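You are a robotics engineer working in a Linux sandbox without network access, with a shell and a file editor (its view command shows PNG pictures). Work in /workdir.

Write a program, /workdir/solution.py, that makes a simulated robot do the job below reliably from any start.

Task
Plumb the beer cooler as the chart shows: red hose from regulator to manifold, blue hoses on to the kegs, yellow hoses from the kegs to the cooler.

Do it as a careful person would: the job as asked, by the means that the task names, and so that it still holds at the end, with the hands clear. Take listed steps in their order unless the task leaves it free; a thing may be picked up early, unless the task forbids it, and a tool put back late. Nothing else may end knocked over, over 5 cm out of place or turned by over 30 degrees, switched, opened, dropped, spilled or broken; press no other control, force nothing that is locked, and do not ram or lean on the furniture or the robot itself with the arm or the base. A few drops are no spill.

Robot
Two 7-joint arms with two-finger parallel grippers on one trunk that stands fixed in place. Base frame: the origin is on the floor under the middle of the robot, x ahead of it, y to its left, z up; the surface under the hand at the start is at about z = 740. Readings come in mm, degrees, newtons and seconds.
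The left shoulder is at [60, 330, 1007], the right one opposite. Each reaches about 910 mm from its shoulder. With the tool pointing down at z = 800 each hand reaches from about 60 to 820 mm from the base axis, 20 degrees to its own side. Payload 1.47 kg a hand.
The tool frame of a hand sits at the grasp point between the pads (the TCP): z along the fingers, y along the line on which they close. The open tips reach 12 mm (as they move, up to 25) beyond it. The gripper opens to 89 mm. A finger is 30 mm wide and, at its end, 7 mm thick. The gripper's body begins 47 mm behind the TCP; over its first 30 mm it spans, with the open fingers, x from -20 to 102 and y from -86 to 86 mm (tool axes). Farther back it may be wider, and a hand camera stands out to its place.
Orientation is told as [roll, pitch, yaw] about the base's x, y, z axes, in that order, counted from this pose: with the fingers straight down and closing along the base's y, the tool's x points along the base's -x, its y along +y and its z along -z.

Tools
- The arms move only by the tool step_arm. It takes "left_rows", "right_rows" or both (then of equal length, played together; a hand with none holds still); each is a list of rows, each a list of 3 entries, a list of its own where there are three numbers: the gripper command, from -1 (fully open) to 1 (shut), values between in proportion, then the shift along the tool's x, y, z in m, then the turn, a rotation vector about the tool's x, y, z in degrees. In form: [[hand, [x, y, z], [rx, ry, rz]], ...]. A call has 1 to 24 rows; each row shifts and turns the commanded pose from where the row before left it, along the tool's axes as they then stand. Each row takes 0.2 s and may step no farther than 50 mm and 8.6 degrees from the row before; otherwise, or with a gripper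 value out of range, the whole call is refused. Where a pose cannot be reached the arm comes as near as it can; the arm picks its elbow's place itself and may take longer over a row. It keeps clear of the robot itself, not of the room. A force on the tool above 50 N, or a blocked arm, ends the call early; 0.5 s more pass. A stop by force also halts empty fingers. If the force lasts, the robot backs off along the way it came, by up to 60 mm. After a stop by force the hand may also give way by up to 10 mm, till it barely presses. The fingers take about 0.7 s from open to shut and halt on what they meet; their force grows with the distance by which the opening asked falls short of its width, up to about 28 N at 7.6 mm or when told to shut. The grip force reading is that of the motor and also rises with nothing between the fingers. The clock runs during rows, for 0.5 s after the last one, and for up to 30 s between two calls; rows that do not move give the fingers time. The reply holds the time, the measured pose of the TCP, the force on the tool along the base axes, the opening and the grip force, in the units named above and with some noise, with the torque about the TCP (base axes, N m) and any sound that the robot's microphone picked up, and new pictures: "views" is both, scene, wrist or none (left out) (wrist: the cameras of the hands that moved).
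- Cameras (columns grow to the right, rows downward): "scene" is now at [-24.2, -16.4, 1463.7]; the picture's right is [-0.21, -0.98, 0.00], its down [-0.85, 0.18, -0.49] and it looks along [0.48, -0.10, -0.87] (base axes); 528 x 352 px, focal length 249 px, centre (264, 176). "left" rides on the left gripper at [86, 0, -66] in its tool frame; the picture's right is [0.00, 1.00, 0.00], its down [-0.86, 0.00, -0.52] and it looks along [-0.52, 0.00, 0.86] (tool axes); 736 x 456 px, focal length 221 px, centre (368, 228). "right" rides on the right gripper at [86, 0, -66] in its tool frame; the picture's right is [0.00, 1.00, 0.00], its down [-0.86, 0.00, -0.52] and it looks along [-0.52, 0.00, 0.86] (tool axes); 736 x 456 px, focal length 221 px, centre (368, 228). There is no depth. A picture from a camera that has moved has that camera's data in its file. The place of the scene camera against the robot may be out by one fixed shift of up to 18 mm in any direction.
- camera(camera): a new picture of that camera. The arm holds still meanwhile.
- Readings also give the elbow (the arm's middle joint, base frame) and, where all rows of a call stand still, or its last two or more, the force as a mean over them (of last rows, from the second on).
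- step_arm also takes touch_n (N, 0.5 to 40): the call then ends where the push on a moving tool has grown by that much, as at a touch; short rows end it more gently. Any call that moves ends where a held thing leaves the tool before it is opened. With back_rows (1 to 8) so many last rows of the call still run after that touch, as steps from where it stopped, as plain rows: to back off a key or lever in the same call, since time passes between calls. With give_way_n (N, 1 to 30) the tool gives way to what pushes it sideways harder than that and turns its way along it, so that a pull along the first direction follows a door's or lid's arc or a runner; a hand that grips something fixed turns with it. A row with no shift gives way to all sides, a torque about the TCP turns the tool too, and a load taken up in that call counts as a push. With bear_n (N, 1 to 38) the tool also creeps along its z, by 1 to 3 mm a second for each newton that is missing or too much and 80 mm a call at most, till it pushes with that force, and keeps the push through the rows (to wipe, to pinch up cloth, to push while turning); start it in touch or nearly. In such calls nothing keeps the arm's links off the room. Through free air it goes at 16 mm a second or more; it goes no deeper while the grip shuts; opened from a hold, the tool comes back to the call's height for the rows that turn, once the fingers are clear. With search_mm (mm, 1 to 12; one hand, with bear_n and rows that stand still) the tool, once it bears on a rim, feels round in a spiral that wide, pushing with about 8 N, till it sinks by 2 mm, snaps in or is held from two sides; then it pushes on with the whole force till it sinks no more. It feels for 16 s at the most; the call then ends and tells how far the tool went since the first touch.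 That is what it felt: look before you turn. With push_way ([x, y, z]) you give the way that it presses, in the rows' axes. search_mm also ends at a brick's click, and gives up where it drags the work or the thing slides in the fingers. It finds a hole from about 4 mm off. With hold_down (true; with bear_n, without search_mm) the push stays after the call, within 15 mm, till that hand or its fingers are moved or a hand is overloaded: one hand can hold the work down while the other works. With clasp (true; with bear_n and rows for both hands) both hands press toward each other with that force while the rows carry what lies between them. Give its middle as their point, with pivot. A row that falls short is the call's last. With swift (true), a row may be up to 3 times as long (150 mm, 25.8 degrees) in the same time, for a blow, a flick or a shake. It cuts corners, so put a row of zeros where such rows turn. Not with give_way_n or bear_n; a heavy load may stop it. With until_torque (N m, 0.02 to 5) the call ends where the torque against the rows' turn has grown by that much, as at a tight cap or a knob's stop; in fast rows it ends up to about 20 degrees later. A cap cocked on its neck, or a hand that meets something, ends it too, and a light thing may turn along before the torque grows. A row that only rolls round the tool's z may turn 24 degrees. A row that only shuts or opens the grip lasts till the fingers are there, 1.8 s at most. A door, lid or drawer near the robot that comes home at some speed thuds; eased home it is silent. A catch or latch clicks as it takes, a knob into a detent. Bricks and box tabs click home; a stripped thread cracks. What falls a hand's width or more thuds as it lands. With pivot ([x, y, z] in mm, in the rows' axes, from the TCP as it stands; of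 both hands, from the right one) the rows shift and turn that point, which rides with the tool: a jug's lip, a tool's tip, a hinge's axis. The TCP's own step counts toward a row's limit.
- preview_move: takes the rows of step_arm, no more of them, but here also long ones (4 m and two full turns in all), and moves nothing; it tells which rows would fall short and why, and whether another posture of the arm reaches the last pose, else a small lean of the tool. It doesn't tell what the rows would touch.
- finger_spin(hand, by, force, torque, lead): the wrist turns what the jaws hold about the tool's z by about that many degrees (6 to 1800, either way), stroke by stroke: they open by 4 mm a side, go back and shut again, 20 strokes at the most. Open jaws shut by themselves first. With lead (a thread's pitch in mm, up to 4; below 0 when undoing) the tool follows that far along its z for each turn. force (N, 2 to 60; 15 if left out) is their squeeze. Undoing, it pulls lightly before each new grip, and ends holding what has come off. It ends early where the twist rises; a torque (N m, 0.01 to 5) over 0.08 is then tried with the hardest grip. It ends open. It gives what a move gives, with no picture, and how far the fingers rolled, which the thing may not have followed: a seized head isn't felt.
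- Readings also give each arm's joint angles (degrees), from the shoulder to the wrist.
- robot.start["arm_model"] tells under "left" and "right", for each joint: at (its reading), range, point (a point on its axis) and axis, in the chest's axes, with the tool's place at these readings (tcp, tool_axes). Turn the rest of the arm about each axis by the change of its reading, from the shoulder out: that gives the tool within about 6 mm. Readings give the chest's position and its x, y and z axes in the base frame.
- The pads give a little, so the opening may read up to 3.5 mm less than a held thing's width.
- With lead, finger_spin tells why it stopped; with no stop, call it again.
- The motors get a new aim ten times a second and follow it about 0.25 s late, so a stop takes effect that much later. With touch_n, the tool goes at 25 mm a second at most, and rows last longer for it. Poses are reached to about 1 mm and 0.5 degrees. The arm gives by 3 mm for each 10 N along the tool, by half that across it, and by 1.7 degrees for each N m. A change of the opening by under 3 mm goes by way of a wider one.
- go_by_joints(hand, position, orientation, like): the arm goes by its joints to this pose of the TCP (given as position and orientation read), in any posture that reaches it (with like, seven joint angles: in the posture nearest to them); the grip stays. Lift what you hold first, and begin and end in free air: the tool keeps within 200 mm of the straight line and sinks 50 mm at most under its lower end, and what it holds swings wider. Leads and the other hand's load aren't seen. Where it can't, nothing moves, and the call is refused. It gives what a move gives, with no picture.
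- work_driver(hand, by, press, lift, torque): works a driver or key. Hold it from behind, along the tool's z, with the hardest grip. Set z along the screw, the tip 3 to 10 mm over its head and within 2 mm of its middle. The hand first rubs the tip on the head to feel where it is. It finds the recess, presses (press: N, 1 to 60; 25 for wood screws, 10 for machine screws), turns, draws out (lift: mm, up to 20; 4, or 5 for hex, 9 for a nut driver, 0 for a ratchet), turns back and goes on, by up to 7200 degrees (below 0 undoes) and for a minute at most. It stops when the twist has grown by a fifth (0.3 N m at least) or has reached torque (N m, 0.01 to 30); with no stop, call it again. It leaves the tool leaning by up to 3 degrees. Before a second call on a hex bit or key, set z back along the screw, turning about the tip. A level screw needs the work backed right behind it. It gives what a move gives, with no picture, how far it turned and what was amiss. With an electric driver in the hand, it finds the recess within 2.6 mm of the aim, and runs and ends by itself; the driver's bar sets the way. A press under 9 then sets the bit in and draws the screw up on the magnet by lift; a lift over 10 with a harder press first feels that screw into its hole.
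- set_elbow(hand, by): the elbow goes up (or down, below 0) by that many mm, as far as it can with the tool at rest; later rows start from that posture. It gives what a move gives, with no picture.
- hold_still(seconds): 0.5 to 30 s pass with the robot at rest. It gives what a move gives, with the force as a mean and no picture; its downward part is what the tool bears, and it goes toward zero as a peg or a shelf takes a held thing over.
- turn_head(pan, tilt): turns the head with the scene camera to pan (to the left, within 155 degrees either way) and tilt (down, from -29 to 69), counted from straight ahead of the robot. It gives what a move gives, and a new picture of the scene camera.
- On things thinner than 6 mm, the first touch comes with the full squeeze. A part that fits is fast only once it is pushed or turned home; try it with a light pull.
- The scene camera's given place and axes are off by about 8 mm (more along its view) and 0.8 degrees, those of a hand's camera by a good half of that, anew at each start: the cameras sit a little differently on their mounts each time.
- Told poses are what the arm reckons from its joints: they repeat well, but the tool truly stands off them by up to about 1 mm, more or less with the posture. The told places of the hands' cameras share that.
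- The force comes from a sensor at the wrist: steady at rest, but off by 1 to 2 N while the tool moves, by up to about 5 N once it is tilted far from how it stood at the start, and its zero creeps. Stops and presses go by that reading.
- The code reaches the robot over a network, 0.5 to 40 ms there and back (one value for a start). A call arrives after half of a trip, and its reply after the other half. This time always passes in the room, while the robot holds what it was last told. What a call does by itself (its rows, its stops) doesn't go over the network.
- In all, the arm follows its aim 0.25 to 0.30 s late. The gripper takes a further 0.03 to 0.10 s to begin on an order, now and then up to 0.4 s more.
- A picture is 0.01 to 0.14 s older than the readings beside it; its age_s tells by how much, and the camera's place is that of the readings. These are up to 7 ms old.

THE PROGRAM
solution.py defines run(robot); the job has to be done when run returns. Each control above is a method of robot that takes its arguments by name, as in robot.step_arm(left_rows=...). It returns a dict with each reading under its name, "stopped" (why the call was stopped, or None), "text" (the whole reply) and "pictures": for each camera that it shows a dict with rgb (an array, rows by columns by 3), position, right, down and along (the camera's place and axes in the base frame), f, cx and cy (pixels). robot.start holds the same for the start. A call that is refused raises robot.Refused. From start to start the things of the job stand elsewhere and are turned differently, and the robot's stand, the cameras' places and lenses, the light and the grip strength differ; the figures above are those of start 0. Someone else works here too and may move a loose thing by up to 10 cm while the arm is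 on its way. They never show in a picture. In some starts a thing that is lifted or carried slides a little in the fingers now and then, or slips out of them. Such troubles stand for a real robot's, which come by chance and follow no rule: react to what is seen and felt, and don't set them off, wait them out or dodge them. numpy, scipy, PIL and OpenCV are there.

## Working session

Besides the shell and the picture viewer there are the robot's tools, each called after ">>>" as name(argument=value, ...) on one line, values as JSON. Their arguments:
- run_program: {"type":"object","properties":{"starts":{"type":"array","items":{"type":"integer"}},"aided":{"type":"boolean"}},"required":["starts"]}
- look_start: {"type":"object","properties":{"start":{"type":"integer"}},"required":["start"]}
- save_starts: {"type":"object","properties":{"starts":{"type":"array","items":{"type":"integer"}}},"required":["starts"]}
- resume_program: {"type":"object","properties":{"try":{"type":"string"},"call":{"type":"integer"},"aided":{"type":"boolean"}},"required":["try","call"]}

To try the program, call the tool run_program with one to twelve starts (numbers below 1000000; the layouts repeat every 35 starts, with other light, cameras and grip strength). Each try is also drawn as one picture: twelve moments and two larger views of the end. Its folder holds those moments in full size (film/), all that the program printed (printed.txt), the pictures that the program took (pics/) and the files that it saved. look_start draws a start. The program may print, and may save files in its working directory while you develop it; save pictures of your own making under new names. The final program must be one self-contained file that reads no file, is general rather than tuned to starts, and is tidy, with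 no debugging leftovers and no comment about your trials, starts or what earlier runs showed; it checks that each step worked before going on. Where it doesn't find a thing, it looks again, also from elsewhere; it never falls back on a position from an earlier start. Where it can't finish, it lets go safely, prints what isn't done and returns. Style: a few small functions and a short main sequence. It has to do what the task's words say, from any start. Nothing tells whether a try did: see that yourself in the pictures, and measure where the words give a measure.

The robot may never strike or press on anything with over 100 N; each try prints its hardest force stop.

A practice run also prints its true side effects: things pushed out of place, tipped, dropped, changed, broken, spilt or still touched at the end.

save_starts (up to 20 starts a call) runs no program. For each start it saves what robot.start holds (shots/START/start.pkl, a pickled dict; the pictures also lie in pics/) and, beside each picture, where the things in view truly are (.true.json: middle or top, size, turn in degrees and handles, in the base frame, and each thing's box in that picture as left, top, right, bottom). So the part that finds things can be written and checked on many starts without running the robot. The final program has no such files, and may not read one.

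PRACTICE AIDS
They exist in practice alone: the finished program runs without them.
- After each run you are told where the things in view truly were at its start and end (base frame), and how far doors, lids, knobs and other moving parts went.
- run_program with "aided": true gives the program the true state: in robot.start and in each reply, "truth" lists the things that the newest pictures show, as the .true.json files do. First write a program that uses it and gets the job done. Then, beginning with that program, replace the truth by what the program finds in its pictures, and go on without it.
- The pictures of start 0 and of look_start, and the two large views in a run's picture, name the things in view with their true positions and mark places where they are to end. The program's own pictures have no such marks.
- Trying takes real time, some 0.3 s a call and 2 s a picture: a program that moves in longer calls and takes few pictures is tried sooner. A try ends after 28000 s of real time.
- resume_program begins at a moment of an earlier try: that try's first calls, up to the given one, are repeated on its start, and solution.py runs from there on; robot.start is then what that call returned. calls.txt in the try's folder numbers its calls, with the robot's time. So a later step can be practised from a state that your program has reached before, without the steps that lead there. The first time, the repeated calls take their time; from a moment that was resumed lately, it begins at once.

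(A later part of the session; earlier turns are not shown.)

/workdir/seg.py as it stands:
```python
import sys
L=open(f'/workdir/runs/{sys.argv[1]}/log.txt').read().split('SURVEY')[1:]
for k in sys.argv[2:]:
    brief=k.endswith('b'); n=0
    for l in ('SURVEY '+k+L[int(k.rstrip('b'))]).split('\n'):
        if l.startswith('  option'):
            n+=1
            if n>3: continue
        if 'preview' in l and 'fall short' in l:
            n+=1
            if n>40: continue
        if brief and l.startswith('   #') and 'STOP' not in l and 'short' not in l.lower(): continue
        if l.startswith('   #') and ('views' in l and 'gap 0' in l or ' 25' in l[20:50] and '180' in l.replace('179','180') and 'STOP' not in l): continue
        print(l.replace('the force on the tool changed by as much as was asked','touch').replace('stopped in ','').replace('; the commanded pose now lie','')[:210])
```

```bash
cd /workdir && cat p1_base.py p3_hand.py dev.py
```

```text
"""Plumbs the beer cooler: finds each hose with the hand cameras and pushes its plugs home.

Lengths are in mm and angles in degrees. Once the equipment has been found, all poses are in
its frame: the origin is on the table before keg 1, x points into the sockets and z up.
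"""
import itertools
from collections import defaultdict, namedtuple
from contextlib import suppress

import cv2
import numpy as np
from numpy.linalg import inv, norm
from scipy.optimize import least_squares
from scipy.spatial import cKDTree
from scipy.spatial.distance import cdist
from scipy.spatial.transform import Rotation

# The lines of the chart, in the order in which they are plugged.
CHART = {"red": [("regulator", "manifold CO2")],
         "blue": [("manifold GAZ 2", "keg 2 GAZ"), ("manifold GAZ 1", "keg 1 GAZ")],
         "yellow": [("keg 1 BIERE", "cooler 1"), ("keg 2 BIERE", "cooler 2")]}
PARTNER = {a: b for lines in CHART.values() for line in lines for a, b in (line, line[::-1])}
SOCKETS = {"regulator": (0, 350, 50), "manifold CO2": (0, 245, 50),
           "manifold GAZ 1": (0, 195, 50), "manifold GAZ 2": (0, 145, 50),
           "keg 1 GAZ": (28, 24, 188), "keg 1 BIERE": (28, -24, 188),
           "keg 2 GAZ": (28, -146, 188), "keg 2 BIERE": (28, -194, 188),
           "cooler 1": (0, -341, 50), "cooler 2": (0, -409, 50)}
# Solids are boxes with rounded edges: low corner, high corner, radius added all round.
FIXTURES = {"regulator": ((0, 330, 30), (40, 370, 76), 0),
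            "gauge": ((20, 330, 76), (36, 370, 120), 0),
            "bottle": ((70, 350, 50), (260, 350, 50), 32),
            "manifold": ((0, 122, 30), (30, 268, 76), 0),
            "manifold foot": ((4, 122, 0), (55, 268, 30), 0),
            "keg 1": ((54, 0, 0), (54, 0, 115), 64),
            "keg 2": ((54, -170, 0), (54, -170, 115), 64),
            "lug 1": ((-27, -10, 0), (-10, 10, 6), 0),
            "lug 2": ((-27, -180, 0), (-10, -160, 6), 0),
            "coupler 1": ((28, -46, 172), (72, 46, 214), 0),
            "coupler 2": ((28, -216, 172), (72, -124, 214), 0),
            "cooler block": ((0, -435, 30), (50, -315, 76), 0),
            "cooler": ((45, -465, 0), (230, -285, 225), 0),
            "chart": ((235, -240, 195), (260, 130, 480), 0)}
HOSE_LENGTH = {"red": 384, "blue": 528, "yellow": 528}
HOSE_RADIUS, BARREL_RADIUS, PIN_RADIUS = 3.0, 8.0, 3.0
# Places along a plug's axis, counted from the middle of its coloured barrel.
TAIL, BARREL_BACK, BARREL_FRONT, TIP = -24.5, -14.0, 14.0, 28.5
FINGERTIP = 25.0
TABLE_HEIGHT, TABLE_EDGE = 740.0, -320.0
SAFE_HEIGHT = 255.0
RANDOM = np.random.default_rng(0)


# ---------------------------------------------------------------- geometry

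def pose(place=(0, 0, 0), turn=(0, 0, 0)):
    """A 4 x 4 pose from a place and [roll, pitch, yaw]."""
    matrix = np.eye(4)
    matrix[:3, :3] = Rotation.from_euler("xyz", turn, degrees=True).as_matrix()
    matrix[:3, 3] = place
    return matrix


def tool(place, turn=(0, 0, 0)):
    """A tool pose; with no turn the fingers point down."""
    return pose(place, turn) @ np.diag([-1, 1, -1, 1])


def shifted(matrix, x=0, y=0, z=0):
    return pose((x, y, z)) @ matrix


def raised(matrix, height):
    return shifted(matrix, z=max(0, height - matrix[2, 3]))


def place_of(matrix):
    return matrix[:3, 3]


def apart(a, b):
    return norm(place_of(a) - place_of(b))


def transform(matrix, points):
    return np.asarray(points) @ matrix[:3, :3].T + place_of(matrix)


def unit(vectors):
    return vectors / (norm(vectors, axis=-1, keepdims=True) + 1e-9)


def bearing(vector):
    return np.degrees(np.arctan2(vector[1], vector[0]))


def wrap(angle, middle=0):
    return (angle - middle + 180) % 360 - 180 + middle


def turn_between(a, b):
    """The rotation vector, in the axes of a, that turns a into b."""
    return Rotation.from_matrix(a[:3, :3].T @ b[:3, :3]).as_rotvec(degrees=True)


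def strides(a, b, step):
    """How many rows lead from a to b."""
    return int(max(apart(a, b) / step, norm(turn_between(a, b)) / 8)) + 1


def blend(a, b, share):
    matrix = pose(place_of(a) + share * (place_of(b) - place_of(a)))
    turn = Rotation.from_rotvec(share * turn_between(a, b), degrees=True)
    matrix[:3, :3] = a[:3, :3] @ turn.as_matrix()
    return matrix


def turned(matrix, turn, about):
    """The pose turned by [roll, pitch, yaw] about a point."""
    return pose(about, turn) @ pose(-np.asarray(about)) @ matrix


def spun(matrix, yaw):
    return turned(matrix, (0, 0, yaw), place_of(matrix))


def distance_to(solids, points):
    """Signed distance from each point to the nearest solid."""
    nearest = np.full(np.shape(points)[:-1], np.inf)
    for low, high, radius in solids:
        out = np.maximum(np.subtract(low, points), np.subtract(points, high))
        nearest = np.minimum(nearest, norm(out.clip(0), axis=-1) + out.max(-1).clip(None, 0) - radius)
    return nearest


def lattice(solid, count=2):
    """Points spread through a solid's box."""
    low, high, radius = solid
    spans = np.linspace(np.subtract(low, radius), np.add(high, radius), count).T
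    return np.array(list(itertools.product(*spans)))


def gripper_solids(gap):
    """The gripper in its tool frame: two fingertips, then fingers, links, body, wrist, camera."""
    half = gap / 2
    parts = [((-15, half, 6), (15, half + 7, FINGERTIP)), ((-16, half, -22), (16, half + 13, 6)),
             ((-16, half, -36), (16, half + 26, -14)), ((-16, 8, -47), (16, half + 49, -32))]
    pairs = [((x0, min(s * y0, s * y1), z0), (x1, max(s * y0, s * y1), z1), 0)
             for (x0, y0, z0), (x1, y1, z1) in parts for s in (1, -1)]
    return pairs + [((-25, -54, -250), (25, 54, -47), 0), ((-46, -44, -250), (46, 44, -110), 0),
                    ((25, -14, -250), (66, 14, -80), 3), ((66, -14, -250), (102, 14, -50), 3)]


# ---------------------------------------------------------------- the arms

# Two ways to hold the elbow outward. The second leaves room to follow a wrist that twists far.
POSTURES = ([-126, 79, 137, 136, -46, 112, 24], [54, -79, -43, 136, -46, 112, 24])


class Trouble(Exception):
    """A step did not work."""


class Hand:
    """One arm with its gripper and its camera."""

    def __init__(self, robot, side):
        self.robot, self.side, self.sign = robot, side, 1 if side == "left" else -1
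        self.frame = self.mount = self.aim = np.eye(4)
        self.opening, self.sounds, self.posture = 0, "", None
        self.read(robot.start)

    def read(self, reply):
        self.pose = self.frame @ tool(reply[self.side + "_position"], reply[self.side + "_orientation"])
        self.gap, self.force = reply[self.side + "_finger_gap"], np.array(reply[self.side + "_wrist_force"])
        self.last_joint, self.stopped = reply[self.side + "_joint angles"][6], reply.get("stopped")
        self.pictures = reply.get("pictures")
        self.sounds += reply.get("heard") or ""
        astray = apart(self.aim, self.pose) > 2 or norm(turn_between(self.aim, self.pose)) > 1
        self.aim = blend(self.aim, self.pose, 1 if self.stopped or astray else .3)

    def reframe(self, frame, mount):
        self.aim, self.pose = (frame @ inv(self.frame) @ old for old in (self.aim, self.pose))
        self.frame, self.mount = frame, mount

    def rows(self, poses):
        return [[1 - self.opening / 44.5, (place_of(inv(a) @ b) / 1000).tolist(), turn_between(a, b).tolist()]
                for a, b in itertools.pairwise(poses)]

    def play(self, poses, **options):
        rows, self.aim = self.rows([self.aim] + poses), poses[-1]
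        self.read(self.robot.step_arm(**{self.side + "_rows": rows}, **options))

    def move(self, *goals, step=45, **options):
        """Goes through the poses on straight lines, or raises Trouble."""
        while goals:
            poses = [blend(a, b, share) for a, b in itertools.pairwise((self.aim, *goals))
                     for share in np.linspace(0, 1, strides(a, b, step) + 1)[1:]]
            poses, goals = poses[:24], poses[24:]
            self.play(poses, **options)
            if self.stopped or strides(self.pose, poses[-1], 15) > 2:
                raise Trouble(self.stopped or "the arm fell short")

    def grip(self, opening):
        self.opening = opening
        self.play([self.aim])

    def from_shoulder(self, at):
        return (place_of(at) - transform(self.frame, (60, 330 * self.sign, 0)))[:2]

    def azimuth(self, at):
        return bearing(self.from_shoulder(at))

    def stretch(self, at):
        return norm(self.from_shoulder(at))

    def wrist(self, at, near):
        """About what the arm's last joint reads at a tool pose."""
        return wrap(self.sign * (bearing(at[:3, 0]) - self.azimuth(at)), near)

    def way(self, goal):
        """Poses that lead up, across and down to the goal, turning within the wrist's range."""
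        up, over = raised(self.aim, SAFE_HEIGHT), raised(goal, SAFE_HEIGHT)
        wrist = self.wrist(up, self.last_joint)
        spin = (self.sign * (self.wrist(over, np.clip(wrist / 4, -25, -5)) - wrist)
                + self.azimuth(over) - self.azimuth(up))
        unspun, shares = spun(over, -spin), np.linspace(0, 1, int(abs(spin) / 120) + 3)
        return [spun(blend(up, unspun, share), share * spin) for share in shares] + [goal]

    def travel(self, goal):
        self.move(*self.way(goal))

    def reaches(self, first, *rest):
        """Whether the arm can travel to the first pose and go on. It takes up the posture that suits."""
        wrists = [self.last_joint]
        for passed in (*self.way(first), *rest):
            wrists.append(self.wrist(passed, wrists[-1]))
        if max(map(abs, wrists)) > 212:
            return False
        if (posture := POSTURES[int(max(wrists) > 140)]) != self.posture:
            self.park(posture)
        rows = self.rows([self.aim, *self.way(first), *rest])
        return "fall short" not in self.robot.preview_move(**{self.side + "_rows": rows})["text"]

    def picture(self):
        self.play([self.aim], views="wrist")
        return self.pictures[self.side]

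    def look(self):
        return View(self.picture(), self.frame, self.mount, self.gap)

    def park(self, posture=POSTURES[0]):
        """Goes out of the other arm's way."""
        place, turn = [290, 480 * self.sign, 1030], [0, 0, 180]
        if apart(self.pose, self.frame @ tool(place)) > 10 or posture != self.posture:
            with suppress(Trouble):
                self.travel(self.frame @ tool(place, turn))
            with suppress(self.robot.Refused):
                self.read(self.robot.go_by_joints(hand=self.side, position=place, orientation=turn, like=posture))
        self.opening, self.posture = 0, posture


# ================= dev wrapper (not in the final file)
import pickle as _pk, time as _tm, traceback as _tb
np.set_printoptions(precision=2, suppress=True, linewidth=200)
_LOG = open('log.txt', 'w'); _S = {'n': 0, 't': 0, 'truth': None, 'k': 0}
def _f(x):
    if isinstance(x, np.ndarray) and x.shape == (4, 4) and np.allclose(x[3], [0, 0, 0, 1]):
        m = x @ np.diag([-1, 1, -1, 1]) if x[2, 2] < 0 else x
        return '<%.1f %.1f %.1f|%.1f %.1f %.1f>' % (*x[:3, 3], *Rotation.from_matrix(m[:3, :3]).as_euler('xyz', degrees=True))
    if isinstance(x, np.ndarray): return str(x.round(2).tolist()) if x.size <= 40 else 'array%s' % (x.shape,)
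    if isinstance(x, (list, tuple, set)): return '[' + ' '.join(_f(i) for i in x) + ']'
    if isinstance(x, Hand): return x.side
    if isinstance(x, Camera): return 'V%s' % x.picture.get('n')
    if isinstance(x, dict): return 'pic' if 'rgb' in x else '{' + ' '.join(f'{k}:{_f(v)}' for k, v in x.items()) + '}'
    if isinstance(x, (float, np.floating)): return '%.2f' % x
    return str(x)
def note(*a): print(' '.join(_f(x) for x in a), file=_LOG, flush=True)
class _Robot:
    def __init__(s, r): s.r = r; s.start = r.start; s.Refused = r.Refused
    def __getattr__(s, name):
        def call(**k):
            _S['n'] += 1
            try: r = getattr(s.r, name)(**k)
            except s.r.Refused as e: note('   #%d' % _S['n'], name, 'REFUSED', e); raise
            side = k.get('hand') or ('left' if 'left_rows' in k else 'right'); rows = k.get(side + '_rows', [])
            for p in (r.get('pictures') or {}).values(): p['n'] = _S['n']; p['gap'] = r.get(side + '_finger_gap'); p['truth'] = r.get('truth')
            if r.get('pictures'): _S['truth'] = r.get('truth')
            _S['t'] = r.get('time', _S['t'])
            if name == 'preview_move': note('   #%d' % _S['n'], 'preview', side, r['text'][:230])
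            elif side + '_position' in r:
                note('   #%d' % _S['n'], 't%.0f' % _S['t'], side[0].upper(), name if name != 'step_arm' else len(rows), *[f'{a}' for a in k if a in ('touch_n', 'bear_n', 'search_mm', 'views')],
                     _S.get('frame', np.eye(4)) @ tool(r[side + '_position'], r[side + '_orientation']), 'F', np.array(r[side + '_wrist_force']), 'gap', str(r[side + '_finger_gap']),
                     'J', np.array(r[side + '_joint angles'])[[0, 2, 6]].astype(int), *(['HEARD', r['heard']] if r.get('heard') else []), *(['STOP', r['stopped'][:110]] if r.get('stopped') else []),
                     *[v for a, v in r.items() if a.startswith('the ')], *(['SHORT'] if 'short' in r['text'] else []))
            return r
        return call
def _trace(name):
    g = globals()[name]
    def w(*a, **k):
        t = _tm.process_time()
        if name == 'carry_out': note('==', a[1], a[0].colour, a[3].job.socket, {plug_in: 'INSERT', lay_aside: 'DRAG'}[a[2]], *a[3][1:], a[4][-1])
        if name == 'lay_down': note('lay_down')
        try: r = g(*a, **k)
        except Trouble as e:
            if name == 'plug_in': note('!! TROUBLE', e)
            raise
        if name == 'fit_rig':
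            _pk.dump((a, r), open('cal.pkl', 'wb'))
            if r is not None: _S['frame'] = r[0]; note('rig', inv(r[0]), r[1])
        elif name == 'find_plugs':
            note('SURVEY', a[1], a[0])
            tr = {tuple(t['centre']) for v in a[0] for t in v.picture['truth'] or [] if t['name'] == a[1] + ' hose plug'}
            T = transform(_S['frame'], np.array(list(tr)).reshape(-1, 3))
            for p in r: note(' plug', a[1], p, 'mis', misfit(a[0], a[1], [p])[0], *(['err', transform(p, (2, 0, 0)) - T[norm(T - transform(p, (2, 0, 0)), axis=1).argmin()]] if tr else []))
            for q in T:
                if all(norm(q - place_of(p)) > 8 for p in r + a[3]): note(' MISSED', q)
        elif name == 'plan': note(name, 'cpu %.1f' % (_tm.process_time() - t))
        return r
    globals()[name] = w
for _n in 'fit_rig find_plugs plan carry_out'.split():
    if _n in globals(): _trace(_n)
_look = Hand.look; _VIEWS = []
def _look2(s):
    v = _look(s); _VIEWS.append(dict({k: x for k, x in v.picture.items() if k != 'rgb'}, side=s.side, frame=s.frame, mount=s.mount)); return v
Hand.look = _look2
_run = run
def run(robot):
    try: _run(_Robot(robot))
    except Exception: note(_tb.format_exc()); print(_tb.format_exc()[-600:])
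    _pk.dump(_VIEWS, open('views.pkl', 'wb'))
```

```bash
cd /workdir && cat p2_vision.py
```

```text
# ---------------------------------------------------------------- pictures

TOOL_IN_CAMERA = inv(np.array([[0, -.856, -.517, 86.4], [1, 0, 0, 0],
                               [0, -.517, .856, -66.4], [0, 0, 0, 1]]))


def tints(rgb):
    """How much each pixel has of each colour, from 0 to 1, whatever the light and the blur."""
    image = rgb.astype(np.float32)
    light = image.min(axis=2)
    r, g, b = np.moveaxis(image / np.median(image[light >= np.quantile(light, .7)], axis=0), 2, 0)
    hues = {"red": r - g - 1.5 * (g - b).clip(0), "blue": np.minimum(b - r, 2.5 * (b - g)),
            "yellow": np.minimum(r, g) - b - (r - 1.4 * g + .4 * b).clip(0),
            "orange": np.minimum(1.2 * (r - 1.3 * g), 3 * (g - b)), "green": np.minimum(g - r, 4 * (g - b))}
    maps = {}
    for name, hue in hues.items():
        tint = cv2.morphologyEx(hue / (np.max([r, g, b], 0) + .25).clip(.8) - .08, cv2.MORPH_CLOSE, np.ones((3, 3)))
        maps[name] = (1.25 * tint / cv2.dilate(tint, np.ones((7, 7))).clip(.25) - .1).clip(0, 1)
    return maps


class Camera:
    """A hand camera at the moment of a picture, with its mounting error taken out."""

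    def __init__(self, picture, frame=np.eye(4), mount=np.eye(4)):
        told = np.eye(4)
        told[:3] = np.column_stack([picture[k] for k in ("right", "down", "along", "position")])
        self.picture, self.tool = picture, frame @ told @ TOOL_IN_CAMERA
        self.place, self.inward = place_of(frame @ told @ mount), inv(frame @ told @ mount)

    def pixel_size(self, points):
        return transform(self.inward, points)[..., 2] / self.picture["f"]

    def pixels(self, points):
        local = transform(self.inward, points)
        centre = np.array([self.picture["cx"], self.picture["cy"]]) - .5
        return local[..., :2] / local[..., 2:].clip(1) * self.picture["f"] + centre

    def rays(self, columns, rows):
        local = [columns + .5 - self.picture["cx"], rows + .5 - self.picture["cy"],
                 np.full(len(rows), self.picture["f"])]
        return np.column_stack(local) @ self.inward[:3, :3]

    def sample(self, image, points, outside=0):
        """The image's values where the points appear in it."""
        pixels = self.pixels(points).clip(-9, 9999).astype(np.float32)
        values = cv2.remap(image, pixels.reshape(-1, *pixels.shape[-2:]), None, cv2.INTER_LINEAR,
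                           borderValue=outside)
        return values.reshape(pixels.shape[:-1])

    def uncovered(self, solids, frame=np.eye(4)):
        """A mask that is 0 where the solids appear and 1 elsewhere."""
        mask = np.ones(self.picture["rgb"].shape[:2], np.float32)
        for low, high, radius in solids:
            ring = [radius * pose(turn=(0, 0, yaw))[:3, 0] for yaw in range(0, 360, 20)]
            points = (lattice((low, high, 0))[:, None] + ring).reshape(-1, 3)
            outline = self.pixels(transform(frame, points)).round().astype(np.int32)
            cv2.fillConvexPoly(mask, cv2.convexHull(outline), 0)
        return cv2.erode(mask, np.ones((3, 3)))


class View(Camera):
    """A picture with, for each hose colour, where it shows and where it could be told."""

    def __init__(self, picture, frame, mount, gap):
        super().__init__(picture, frame, mount)
        self.tint = tints(picture["rgb"])
        free = self.uncovered(gripper_solids(gap)[:8], self.tool)
        free[int(self.pixels(transform(self.tool, (20, 0, -47)))[1]):] = 0
        alike = {"red": ["keg 2"], "blue": [], "yellow": ["keg 1", "regulator"]}
        self.known, self.unhidden, self.shown, self.width = {}, {}, {}, {}
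        for colour, names in alike.items():
            other = np.max([self.tint[name] for name in CHART if name != colour], 0)
            shown = np.maximum(np.tanh(2.5 * cv2.GaussianBlur(self.tint[colour], (0, 0), 1)), .6 * other)
            self.known[colour] = free * self.uncovered([FIXTURES[name] for name in names])
            self.unhidden[colour] = self.known[colour] * (1 - other)
            self.shown[colour] = .75 + self.known[colour] * (shown - .75)
            self.width[colour] = cv2.distanceTransform(np.uint8(self.tint[colour] > .5), cv2.DIST_L2, 5)
        self.open = self.uncovered([solid for name, solid in FIXTURES.items() if name != "chart"])

    def hidden(self, points):
        """1 where the points lie behind or under the equipment."""
        return ((points[..., 0] > -5) | (points[..., 2] < 20)) * (1 - self.sample(self.open, points))

    def support(self, colour, points):
        """Near 1 where a hose of this colour shows at the points, near 0 where none can be."""
        return np.maximum(self.sample(self.shown[colour], points, .75), .7 * self.hidden(points))

    def radius(self, colour, points):
        """How far this colour reaches all round the points; infinite where that cannot be told."""
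        told = (self.sample(self.known[colour], points) > .9) & (self.hidden(points) * (points[..., 2] < 20) < .1)
        return np.where(told, self.sample(self.width[colour], points) * self.pixel_size(points), np.inf)


# ---------------------------------------------------------------- finding the equipment

def dark_spots(rgb):
    """High near small round dark spots, such as the sockets."""
    grey, best = np.log(rgb.max(axis=2).astype(np.float32) + 15), 0
    for size in (1.5, 2.5, 4):
        smooth = cv2.GaussianBlur(grey, (0, 0), size)
        xx, yy, xy = (cv2.Sobel(smooth, -1, *d) * size ** 2 / 4 for d in ((2, 0), (0, 2), (1, 1)))
        best = np.maximum(best, (xx + yy) / 2 - np.hypot((xx - yy) / 2, xy))
    return cv2.GaussianBlur(cv2.dilate((5 * best).clip(0, 1), np.ones((7, 7))), (0, 0), 2)


def rough_rig(pictures):
    """The equipment's [x, y, z, yaw] in the base frame."""
    marks = {"spots": list(SOCKETS.values()),
             "yellow": [(12, y, z) for y in (-42, 42) for z in (60, 90)] + [(10, 350, 76)],
             "orange": [(12, y, z) for y in (-212, -128) for z in (60, 90)],
             "green": [(50, y, z) for y in (-450, -300) for z in (110, 190)]}
    places = np.stack(np.meshgrid(np.arange(350., 800, 4), np.arange(-300., 300, 4)), -1)
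    places = np.insert(places, 2, TABLE_HEIGHT, axis=2).reshape(-1, 1, 3)
    seen = [(Camera(p), dict(tints(p["rgb"]), spots=dark_spots(p["rgb"]))) for p in pictures]
    best, rig = 1.2, None
    for yaw in np.arange(-12, 12.1, 1.5):
        score = sum(camera.sample(maps[name], places + transform(pose(turn=(0, 0, yaw)), points)).mean(1)
                    for camera, maps in seen for name, points in marks.items()) / len(seen)
        if score.max() > best:
            best, rig = score.max(), np.append(places[score.argmax(), 0], yaw)
    if rig is None:
        raise Trouble("the equipment is not in sight")
    return rig


def find_hole(camera, socket, reach):
    """The pixel of the hole within reach mm of where the socket is expected, or None."""
    def face(half):
        z, y = np.mgrid[-3 * half:3 * half + 1, -3 * half:3 * half + 1] / 3
        return np.stack([0 * y, y, z], -1)
    disc = cv2.GaussianBlur((norm(face(8), axis=-1) > 3.6).astype(np.float32), (0, 0), 2.5)
    patch = camera.sample(camera.picture["rgb"].mean(2, np.float32), face(reach + 8) + socket)
    match = cv2.matchTemplate(patch, disc, cv2.TM_CCOEFF_NORMED)
    if patch.std() < 2 or match[2:-2, 2:-2].max() < max(.8, match.max()):
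        return None
    peak = (match - match.max() + .03).clip(0)
    return camera.pixels(socket + np.tensordot(peak, face(reach)) / peak.sum())


def fit_rig(shots, rig):
    """Fits the equipment's place and both camera mounts to the holes in (hand index, picture).

    Returns the base's pose in the equipment's frame and the mounts.
    """
    def unpack(v):
        return inv(pose(v[:3], (0, 0, v[3]))), [pose(m[:3], m[3:]) for m in v[4:].reshape(2, 6)]

    def cameras(v):
        frame, mounts = unpack(v)
        return [Camera(picture, frame, mounts[hand]) for hand, picture in shots]

    def errors(v):
        expected = [camera.pixels(sockets) for camera in cameras(v)]
        return np.concatenate([expected[i][j] - pixel for i, j, pixel in holes] + [.3 * (v - start) / spread])

    sockets = np.array(list(SOCKETS.values()), float)
    values = start = np.append(rig, np.zeros(12))
    spread = np.array([20, 20, .5, 3] + 2 * [6, 6, 6, .5, .5, .5])
    for reach in (18, 10, 5):
        holes = [(i, j, pixel) for i, camera in enumerate(cameras(values))
                 for j, socket in enumerate(sockets)
                 if (pixel := find_hole(camera, socket, reach)) is not None]
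        values = least_squares(errors, values, loss="soft_l1", f_scale=.5).x
    misses = norm(errors(values)[:2 * len(holes)].reshape(-1, 2), axis=1)
    good = [(shots[i][0], j) for (i, j, _), miss in zip(holes, misses) if miss < 1]
    enough = all(sum(hand == side for hand, _ in good) >= 15 for side in (0, 1))
    if not enough or len({j for _, j in good}) < len(sockets):
        raise Trouble("the sockets are not all in sight")
    return unpack(values)


# ---------------------------------------------------------------- finding hoses and plugs

def hose_cloud(views, colour):
    """Points [x, y, z, radius] along the middle of all that has this colour in the views."""
    heights, found = np.arange(3., 215, 2), [np.empty((0, 4))]
    for index, view in enumerate(views):
        width = view.width[colour]
        ridge = (width > 1) & (width > cv2.dilate(width, np.ones((3, 3))) - .3)
        rows, columns = np.nonzero(ridge * view.known[colour])
        _, spaced = np.unique(rows // 3 * 999 + columns // 3, return_index=True)
        rays = view.rays(columns[spaced], rows[spaced])
        rays = rays[unit(rays)[:, 2] < -.3]
        if not len(rays):
            continue
        points = view.place + rays[:, None] * ((heights - view.place[2]) / rays[:, 2:])[..., None]
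        radii = np.array([other.radius(colour, points) for other in views])
        known, own = radii < np.inf, view.sample(width, points) * view.pixel_size(points)
        agreed = np.where(known, (radii / own.clip(2)).clip(0, 1), .7)
        score = (agreed.mean(0) + agreed.min(0)) / 2 - .1 * (heights / 20).clip(0, 1)
        score[(known.sum(0) < 2) | (points[..., 0] > 120)] = 0
        best, radius = (np.arange(len(rays)), score.argmax(1)), np.sort(radii, 0)[1] - .7
        found.append(np.column_stack([points[best], radius[best].clip(HOSE_RADIUS, BARREL_RADIUS)])[score[best] > .5])
    cloud = np.vstack(found)
    cloud = cloud[(distance_to(FIXTURES.values(), cloud[:, :3]) > 2) & (cloud[:, 0] > TABLE_EDGE - 50)]
    return cloud[cKDTree(cloud[:, :3]).query_ball_point(cloud[:, :3], 6, return_length=True) >= 3]


def draw_plugs(view, plugs, rays):
    """For each plug pose, the colour that it would show along the rays, and its surroundings."""
    centre, axis = plugs[:, None, :3, 3] - view.place, plugs[:, None, :3, 0]
    cosine = (axis * rays).sum(-1).clip(-.99, .99)
    sine = np.sqrt(1 - cosine ** 2)
    across = abs((np.cross(centre, axis) * rays).sum(-1)) / sine
    along = (cosine * (centre * rays).sum(-1) - (centre * axis).sum(-1)) / sine ** 2
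    blur = 1 + 2 * view.pixel_size(centre + view.place).clip(0)

    def cover(back, front, radius):
        ends = (np.minimum(along - back, front - along) * sine
                + np.sqrt((radius ** 2 - across ** 2).clip(0)) * abs(cosine))
        return (ends / blur + .5).clip(0, 1) * ((radius - across) / blur + .5).clip(0, 1)

    hose, collar = cover(TAIL - 25, TAIL, HOSE_RADIUS), cover(TAIL, BARREL_BACK, 5)
    barrel, pin = cover(BARREL_BACK, BARREL_FRONT, BARREL_RADIUS), cover(BARREL_FRONT, TIP, PIN_RADIUS)
    from_front = (barrel + (1 - barrel) * hose * (1 - collar)) * (1 - pin)
    from_behind = hose + (1 - hose) * barrel * (1 - collar)
    return (np.where(cosine < 0, from_front, from_behind),
            np.maximum(cover(TAIL - 22, TIP, 7), cover(BARREL_BACK - 5, BARREL_FRONT + 5, 12)))


def plug_rays(view, plugs):
    """For each plug pose, rays from the camera that cover it evenly."""
    along, across = np.mgrid[-48:31:1.5, -12:12.1:1.5].reshape(2, -1, 1)
    centre, axis = plugs[:, None, :3, 3] - view.place, plugs[:, None, :3, 0]
    return unit(centre + along * axis + across * unit(np.cross(centre, axis)))


def compare(view, colour, plugs, rays, others=()):
    """The colour drawn less the colour seen along the rays, and how much each ray counts."""
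    drawing, weight = draw_plugs(view, plugs, rays)
    for other in others:
        drawing = 1 - (1 - drawing) * (1 - draw_plugs(view, other.reshape(-1, 4, 4), rays)[0])
    points = view.place + 100 * rays
    weight = weight * np.maximum(view.sample(view.open, points), plugs[:, 2, 3:] > 20)
    return drawing - view.sample(view.tint[colour], points), weight * view.sample(view.unhidden[colour], points)


def misfit(views, colour, plugs, others=(), excess=1):
    """For each pose, near 0 if the views show a plug there and about 1 if they show nothing.

    With excess 0, more of the colour beside the plug is not held against it.
    """
    plugs = np.array(plugs)
    errors, weights = np.concatenate([compare(view, colour, plugs, plug_rays(view, plugs), others)
                                      for view in views], -1)
    return (2.5 * (weights * errors.clip(-excess) ** 2).sum(1) + 20) / (weights.sum(1) + 20)


def fit_plug(views, colour, guess, others=(), spread=(20, 20, 20, 10, 60)):
    """The plug pose that matches the views, near the guess by [x, y, z, pitch, yaw] of spread."""
    values, steps = np.zeros(5), np.diag([.3, .3, .3, 1, 1])
    for _ in range(12):
        trials = np.vstack([values, values + steps])
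        plugs = np.array([guess @ pose(v[:3], (0, *v[3:])) for v in trials])
        errors, weights = np.concatenate([compare(view, colour, plugs, plug_rays(view, plugs[:1]), others)
                                          for view in views], -1)
        sunk = (BARREL_RADIUS - plugs[:, 2, 3:] - plugs[:, 2, :1] * (BARREL_BACK, BARREL_FRONT)).clip(0)
        now, *nudged = np.hstack([errors * np.sqrt(weights[0]), trials / spread, sunk * (guess[0, 3] > TABLE_EDGE)])
        change = np.linalg.lstsq((nudged - now).T / steps.diagonal(), -now, rcond=None)[0]
        values += change
        if norm(change / steps.diagonal()) < .15:
            break
    return guess @ pose(values[:3], (0, *values[3:]))


def upright(place, axis):
    """The pose without roll whose x lies along the axis."""
    return pose(place, (0, -np.degrees(np.arcsin(unit(axis)[2])), bearing(axis)))


def home_pose(socket):
    return pose(np.subtract(SOCKETS[socket], (BARREL_FRONT, 0, 0)))


def core(plug):
    """Points along the axis of a plug's barrel."""
    return transform(plug, [(x, 0, 0) for x in range(-12, 13, 4)])


def balls(plug):
    """A plug's collar, barrel and pin as balls [x, y, z, radius]."""
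    parts = {5: (-22, -17), BARREL_RADIUS: (-9, -4.5, 0, 4.5, 9), PIN_RADIUS: (18, 22, 26)}
    return np.array([(*transform(plug, (x, 0, 0)), radius) for radius, places in parts.items() for x in places])


def overlap(plug, others):
    own = balls(plug)
    return any((own[:, 3:] + other[:, 3] - cdist(own[:, :3], other[:, :3])).max() > 6 for other in map(balls, others))


def fit_group(views, colour, plugs):
    """Fits one plug, or two that touch: the misfit of the worse one and their poses."""
    for _ in range(len(plugs) ** 2):
        plugs = [*plugs[1:], fit_plug(views, colour, plugs[0], plugs[1:])]
    error = misfit(views, colour, plugs, [np.array(plugs[::-1])] if plugs[1:] else []).max()
    return error + overlap(plugs[0], plugs[1:]), plugs


def thick_places(views, colour, cloud):
    """Places, in the cloud or on the table, where this colour is thicker than a hose."""
    table = np.stack(np.mgrid[TABLE_EDGE - 50:100:2, -500:520:2, BARREL_RADIUS:BARREL_RADIUS + 1], -1)[:, :, 0]
    radii = np.nan_to_num([view.radius(colour, table) for view in views], posinf=0)
    points, places = np.vstack([cloud, np.dstack([table, np.sort(radii, 0)[-2].clip(0, 8.5) - .7]).reshape(-1, 4)]), []
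    for point in sorted(points[points[:, 3] > 5.3], key=lambda point: -point[3]):
        if len(places) < 30 and all(norm(point[:3] - place) > 8 for place in places):
            places.append(point[:3])
    return places


def plug_candidates(views, colour, cloud):
    """Single plugs fitted at the thick places, and pairs where one fits poorly."""
    turns = np.array([pose(turn=(0, pitch, yaw)) for pitch in (0, -30, 30, 60) for yaw in range(0, 360, 24)])
    fits = []
    for place in thick_places(views, colour, cloud):
        guesses = pose(place) @ turns
        fits.append(fit_group(views, colour, [guesses[misfit(views, colour, guesses).argmin()]]))
        if .16 < fits[-1][0] < .6:
            twins = np.array([guesses @ pose((0, side * BARREL_RADIUS, 0)) for side in (-1, 1)])
            fits += [fit_group(views, colour, twins[:, i])
                     for i in misfit(views, colour, twins[0], twins[1:]).argsort()[:4]]
    return [plug for error, plugs in sorted(fits, key=lambda fit: fit[0]) if error < .36 for plug in plugs]


def find_plugs(views, colour, cloud, seated):
    """The poses of the plugs of this colour other than the seated ones, the clearest first."""
    plugs = list(seated)
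    for plug in plug_candidates(views, colour, cloud):
        if len(plugs) < len(sockets_of(colour)) and not overlap(plug, plugs):
            plugs.append(plug)
    for i in range(len(seated), len(plugs)):
        plugs[i] = settled(views, colour, plugs[i], beside(plugs[i], plugs))
    return plugs[len(seated):]


def settled(views, colour, plug, others):
    """The plug's pose: the way round that has a hose behind it, and flat on the table if that fits too."""
    ways = [fit_plug(views, colour, plug @ pose(turn=(0, 0, yaw)), others) for yaw in (0, 180)]
    costs = 60 * misfit(views, colour, ways, others) + [trace(views, colour, way)[1][0] for way in ways]
    place, axis = ways[costs.argmin()][:3, [3, 0]].T
    flat = upright((*place[:2], BARREL_RADIUS), axis * (1, 1, 0))
    poses = [fit_plug(views, colour, flat, others, spread=(20, 20, .01, .01, 60)), upright(place, axis)]
    return poses[np.argmin(misfit(views, colour, poses, others) + (0, .03))]


def beside(plug, plugs):
    return [other for other in plugs if 5 < apart(plug, other) < 60]


def sockets_of(colour):
    return [socket for line in CHART[colour] for socket in line]


def trace(views, colour, plug, share=.5):
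    """Follows a share of the hose from a plug by beam search: the paths, best first, and their costs.

    The hose may bend sharply only near its middle.
    """
    step, length = 6, HOSE_LENGTH[colour]
    paths, costs = transform(plug, [[(TAIL + step, 0, 0), (TAIL, 0, 0)]]), np.zeros(1)
    for gone in np.arange(0, share * length, step):
        heading = unit(paths[:, -1] - paths[:, -2])[:, None]
        options = unit(heading + RANDOM.normal(size=(len(paths), 16, 3)) * np.linspace(0, .35, 16)[:, None])
        points = paths[:, -1:] + step * options
        gaps = 1 - np.array([view.support(colour, points) for view in views])
        bends = np.interp(abs(gone - length / 2), (30, 80), (1, 5)) * np.square(options - heading).sum(-1)
        sunk = .1 * (HOSE_RADIUS - points[..., 2]).clip(0, 3)
        total = (costs[:, None] + gaps.mean(0) + gaps.max(0) ** 2 + bends + sunk).ravel()
        cells = ((points + 9 * options) // 3 @ (1, 1e3, 1e6) + points // 6 @ (1e9, 1e11, 1e13)).ravel()
        order = total.argsort()
        keep = order[np.sort(np.unique(cells[order], return_index=True)[1])[:1000]]
        paths = np.concatenate([paths[keep // 16], points.reshape(-1, 1, 3)[keep]], 1)
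        costs = total[keep]
    return paths, costs


def join(half, other):
    """The cost and the path of the best hose that two traced halves make."""
    (paths, costs), (other_paths, other_costs) = half, other
    total = (costs[:, None] + other_costs + cdist(paths[:, -1], other_paths[:, -1]) / 6
             + cdist(paths[:, -1] - paths[:, -2], other_paths[:, -2] - other_paths[:, -1]) / 3)
    i, j = np.unravel_index(total.argmin(), total.shape)
    return total[i, j], np.vstack([paths[i], other_paths[j, -2::-1]])
```

```bash
cd /workdir && cat story3.py s.sh t_plan.py tr.py sub.py build.sh; python3 tr.py 020
```

```text
# story3.py RUN:k,k,k RUN:k-k ...
from story import *
ims=[]; sel=[]
for a in sys.argv[1:]:
    run,ks=a.split(':'); run=run.replace('_','_start')
    for k in ks.split(','):
        k=[int(x) for x in k.split('-')]; sel+=[(run,i) for i in range(k[0],k[-1]+1)]
s=.42 if len(sel)>20 else .5 if len(sel)>12 else .6 if len(sel)>6 else .8
PP={}
for run,k in sel:
    P=PP.get(run) or PP.setdefault(run,pics(run)); t=open(f'runs/{run}/log.txt').read().split('SURVEY')[1:][k]
    ns=[int(n) for n in re.findall(r'V(\d+)',t.split('\n')[0])]
    y1=140 if 'yellow' in t[:10] else 450
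    im=top(view(P[ns[int(os.environ.get('V',0))]]),y1=y1,y0=y1-640,x1=70,s=s).copy(); px=lambda x,y:(int((y1-y)*s),int((70-x)*s))
    m=re.search(r'\n== (\w+) \w+ (.*?) (INSERT|DRAG|LIFT) <(\S+) (\S+).*<(\S+) (\S+)',t); lab=f'{run[9:]} {k}'
    if m: cv2.circle(im,px(float(m[4]),float(m[5])),int(20*s),(0,255,0),1); cv2.circle(im,px(float(m[6]),float(m[7])),int(10*s),(255,0,255),1); lab+=f' {m[1][0]} {m[3]}'
    cv2.putText(im,lab,(2,12),0,.42,(255,0,255),1); m=re.search(r'TROUBLE \w+ (.*)',t)
    if m: cv2.putText(im,m[1][:40],(2,im.shape[0]-5),0,.42,(255,255,0),1)
    ims.append(im)
mont(ims,'v/m.png',{.42:6,.5:5,.6:4,.8:3}[s])
#!/bin/sh
# s.sh RUN k : compact log of the action in survey k
python3 seg.py $1 $2 | sed -n '/^==/,/TROUBLE [a-z]* /p' | sed 's/STOP row [0-9]* ([a-z]* hand)//; s/; the commanded.*//; s/it sank and bears.*/sank/; s/, / /g' | cut -c1-170 | tail -${3:-30}
from off import *
from multiprocessing import Pool
cv2.setNumThreads(1)
exec(open('p3_hand.py').read()+open('p4_act.py').read())
V=len(sys.argv)>2 and sys.argv[2].isdigit() and len(sys.argv)==3
def note(*a):
    if V: print(*[place_of(x) if isinstance(x,np.ndarray) and x.shape==(4,4) else x for x in a])
from story import top
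class R:
    start=pickle.load(open('shots/0/start.pkl','rb'))
    def preview_move(s,**k): return {'text':''}
Hand.park=lambda s,p=0:None
def one(a):
    run,k,col,ps,T,pairs=a; vs=[view(p) for p in ps]; t=time.time()
    hands=[Hand(R(),s) for s in ('left','right')]
    for h in hands: h.aim=tool((290,480*h.sign,1030),(0,0,180)); h.last_joint=20; h.reframe(ps[0]['frame'],np.eye(4))
    L=open(f'runs/{run}/log.txt').read().split('SURVEY')[:k+1]
    sc=Scene(vs,col,{m[1] for t_ in L if 'HEARD snap' in t_ and (m:=re.search(r'\n== \w+ \w+ (.*?) INSERT',t_))})
    s=.55; y1=120 if col=='yellow' else 440; im=top(vs[0],y1=y1,y0=y1-600,x0=-360,x1=80,s=s).copy(); px=lambda p:(int((y1-p[1])*s),int((80-p[0])*s))
    try:
        h,act,g,way=plan(hands,sc,choices(sc,[],int(os.environ.get("F",0)))); spot=None if act is plug_in else way[-1]; lab=f'{h.side[0]} {act.__name__} {g.opening} {g.job.socket}'
        cv2.polylines(im,[np.array([px(p) for p in g.job.path])],False,(255,255,255),1)
        for at,c in ((g.target@g.hold,(0,255,0)),(spot,(255,0,255))):
            if at is not None: cv2.circle(im,px(place_of(at)),6,c,1); cv2.line(im,px(place_of(at)),px(transform(at,(50,0,0))),c,1)
    except Trouble as e: lab=str(e)
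    cv2.putText(im,f'{run[9:]} {k} {lab} {time.time()-t:.0f}s',(2,12),0,.42,(255,0,255),1)
    print(run[9:],k,lab,end=' | ',flush=True)
    return im,'draw_out' not in lab
S=list(surveys([os.path.basename(d) for d in sorted(glob.glob('runs/'+sys.argv[1]+('' if sys.argv[2:] else '*')))]))
if sys.argv[2:]: S=[x for x in S if str(x[1]) in sys.argv[2:]]
else: S=[x for x,y in zip(S,[None]+S) if (y is None or x[4].shape!=y[4].shape or norm(x[4].sum(0)-y[4].sum(0))>6) and (x[4][:,2]<40).sum() in (2,4)]
Rs=Pool(2).map(one,S,1); print(len(Rs)); mont([im for im,plain in Rs if not plain or sys.argv[2:]][:30],'v/m.png',5 if len(Rs)>4 else len(Rs))
import sys,glob,re
for d in sorted(glob.glob(f'/workdir/runs/{sys.argv[1]}*')):
    L=open(d+'/log.txt').read().split('SURVEY')[1:]; out=[]
    for k,t in enumerate(L):
        m=re.search(r'\n== (\w+) \w+ (.*?) (INSERT|DRAG|LIFT) <[^>]*> (\S+) <(\S+)',t); tr=re.search(r'TROUBLE \w+ (.*)',t)
        s=f'{k}{t.split()[0][0]}'+('' if not m else (('K' if m[2][0]=='k' else 'I') if m[3]=='INSERT' else 'L' if m[3]=='LIFT' else 'D' if m[4][0]=='1' else 'P' if m[5]=='31.5' else 'H')+('~' if m[3]=='INSERT' and 'uncurled False' in t else ''))
        if tr: s+='('+next((v for a,v in {'under':'under','do not hold':'hold','snap':'snap','no plug':'none','apart':'apart','no longer':'gone'}.items() if a in tr[1]),tr[1][-30:])+')'
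        if 'pop' in t: s+='POP'
        if 'thud' in t: s+='THUD'
        if re.search(r'STOP.*(limit|blocked|overload)',t): s+='FORCE'
        if out and s.endswith('(none)') and out[-1].rstrip('+').endswith('(none)'): out[-1]+='+'
        else: out.append(s)
    print(d.split('/')[-1],*out)
def sub(f,a,b,n=1):
    s=open(f).read(); assert s.count(a)==n,(f,a,s.count(a)); open(f,'w').write(s.replace(a,b))
def fn(f,name,new):
    """replace a top-level function or a method (name with its indent)"""
    import re
    s=open(f).read(); ind=name[:len(name)-len(name.lstrip())]
    m=re.search(r'^%sdef %s\(.*?(?=\n\n\n|\n\n%sdef |\n?\Z)'%(ind,name.strip(),ind if ind else 'XX'),s,re.S|re.M); assert m,name
    open(f,'w').write(s[:m.start()]+new.strip('\n')+s[m.end():])
#!/bin/sh
cat p1_base.py p2_vision.py p3_hand.py p4_act.py > solution.py
[ "$1" = final ] || cat dev.py >> solution.py
python3 -m py_compile solution.py
python3 lint.py
020_start36 0rI 1rI 2r 3bP 4bK 5bH 6bI 7bH 8bP 9bK 10bH 11bI 12b 13y(none) 14yH 15yK 16yI 17yK 18yI 19y 20r 21b 22y
020_start41 0rI 1rI 2r 3bK 4bI 5bK 6bI 7b 8yH 9yK 10y(apart) 11y(apart) 12y(apart) 13yKPOP 14y(apart) 15yH 16yH 17yD 18yI 19yD(the arm fell short) 20yD(the arm fell short) 21yD(the arm fell short) 22yD(the arm fell short) 23yH 24yK 25y(none)+ 27yD(gone) 28y(none) 29yD(gone) 30y(none)+ 32yKPOP 33yH 34yI 35y 36r 37b 38y
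020_start45 0rI 1rI 2r 3bK 4bI 5bK 6bI 7b 8yH 9yK 10yI 11yH(under) 12yH 13yK 14yI 15y 16r 17b 18y
020_start49 0rI 1rI 2r 3bK 4bP 5bI 6bK 7bI 8b 9yH 10yP 11yH(under) 12yP 13yI 14y(apart) 15y(apart) 16y(apart) 17yK 18yK 19y(none)++++++++++++++
020_start56 0rI 1rH 2rH 3rI 4r 5bK 6bH 7bI 8bK(under) 9bK 10bI 11b 12yK 13yH 14yI 15yK 16yD 17yI 18y 19r 20b 21y
020_start69 0rI 1rI 2r 3bI 4bH 5bH 6bK 7bK 8bI 9b 10yH 11yD(under) 12yD(under) 13yH 14yK 15y(none)++ 18yK 19yP 20yI 21yI 22y 23r 24b 25y
```

```bash
cd /workdir && python3 story3.py 020_49:9-14,17-19
```

```text
(no output)
```

View /workdir/v/m.png

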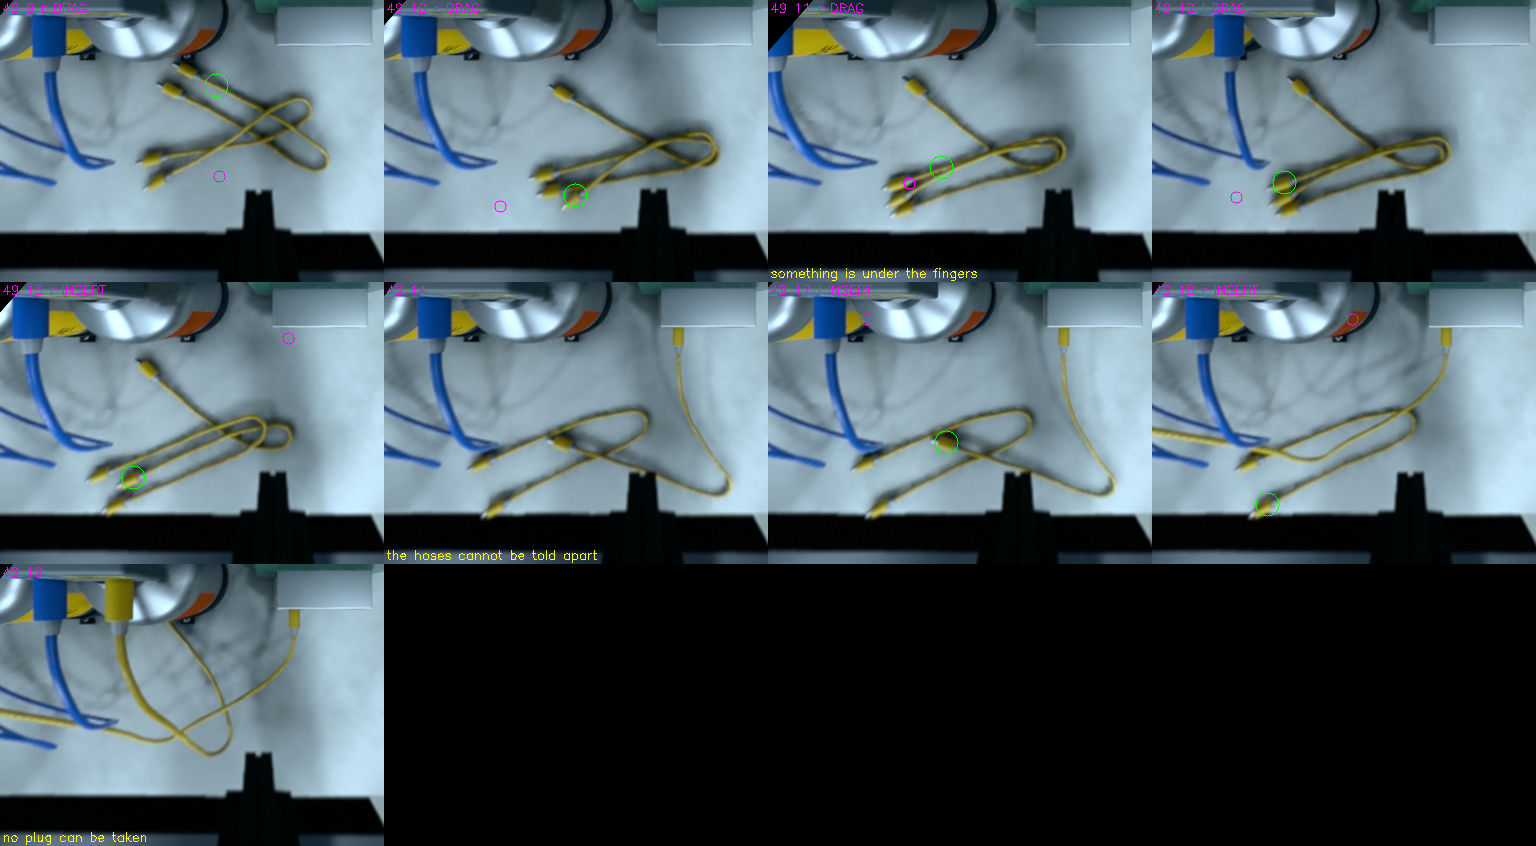

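```bash
cd /workdir && python3 seg.py 020_start49 19 | cut -c1-220 | head -30; echo ......; python3 seg.py 020_start49 24 | cut -c1-220 | head -50
```

```text
SURVEY 19 yellow [V439 V441 V443 V445]
 plug yellow <18.8 -97.2 8.0|0.0 0.0 46.4> mis 0.12 err [-0.58, -0.65, 0.34]
 costs {(0, 1):9 (0, 2):30 (0, 3):29 (1, 2):26 (1, 3):29 (2, 3):18} [[0 1] [2 3]]
!! TROUBLE yellow no plug can be taken
   #446 t1207 R 14 <-260.9 -530.2 289.9|0.0 0.1 -179.9> F [-0.1, 0.0, -0.2] gap 0.0 J [-128, 137, 21]
   #447 t1208 R go_by_joints <-260.6 -530.0 290.0|0.0 0.1 -179.9> F [0.0, -0.4, -0.3] gap 0.0 J [-126, 137, 23]
 holds keg 1 BIERE <0.2 -0.6 -0.0|0.0 -0.7 2.7> [0.19]
 holds cooler 1 <1.6 0.5 -0.1|-0.0 -0.9 -0.6> [0.15]
 holds keg 2 BIERE <0.0 0.1 -0.2|0.0 -1.9 0.9> [0.07]

......
SURVEY 24 yellow [V489 V491 V493 V495]
 plug yellow <18.7 -97.0 8.0|-0.0 -0.0 45.9> mis 0.11 err [-0.71, -0.51, 0.34]
 costs {(0, 1):9 (0, 2):31 (0, 3):38 (1, 2):26 (1, 3):35 (2, 3):18} [[0 1] [2 3]]
!! TROUBLE yellow no plug can be taken
   #496 t1330 R 14 <-260.8 -530.1 288.9|0.0 0.0 -180.0> F [0.0, 0.1, -0.1] gap 0.0 J [-42, 6, -38]
   #497 t1333 R go_by_joints <-261.3 -530.1 289.9|-0.2 0.2 179.7> F [0.2, -0.1, -0.4] gap 0.0 J [-126, 137, 23]
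 holds keg 1 BIERE <-0.3 -0.6 -0.2|-0.0 -2.7 2.3> [0.14]
 holds cooler 1 <-0.2 -0.1 0.3|0.0 -0.3 -1.5> [0.13]
 holds keg 2 BIERE <-0.1 0.1 -0.1|-0.0 -2.0 0.2> [0.1]
```

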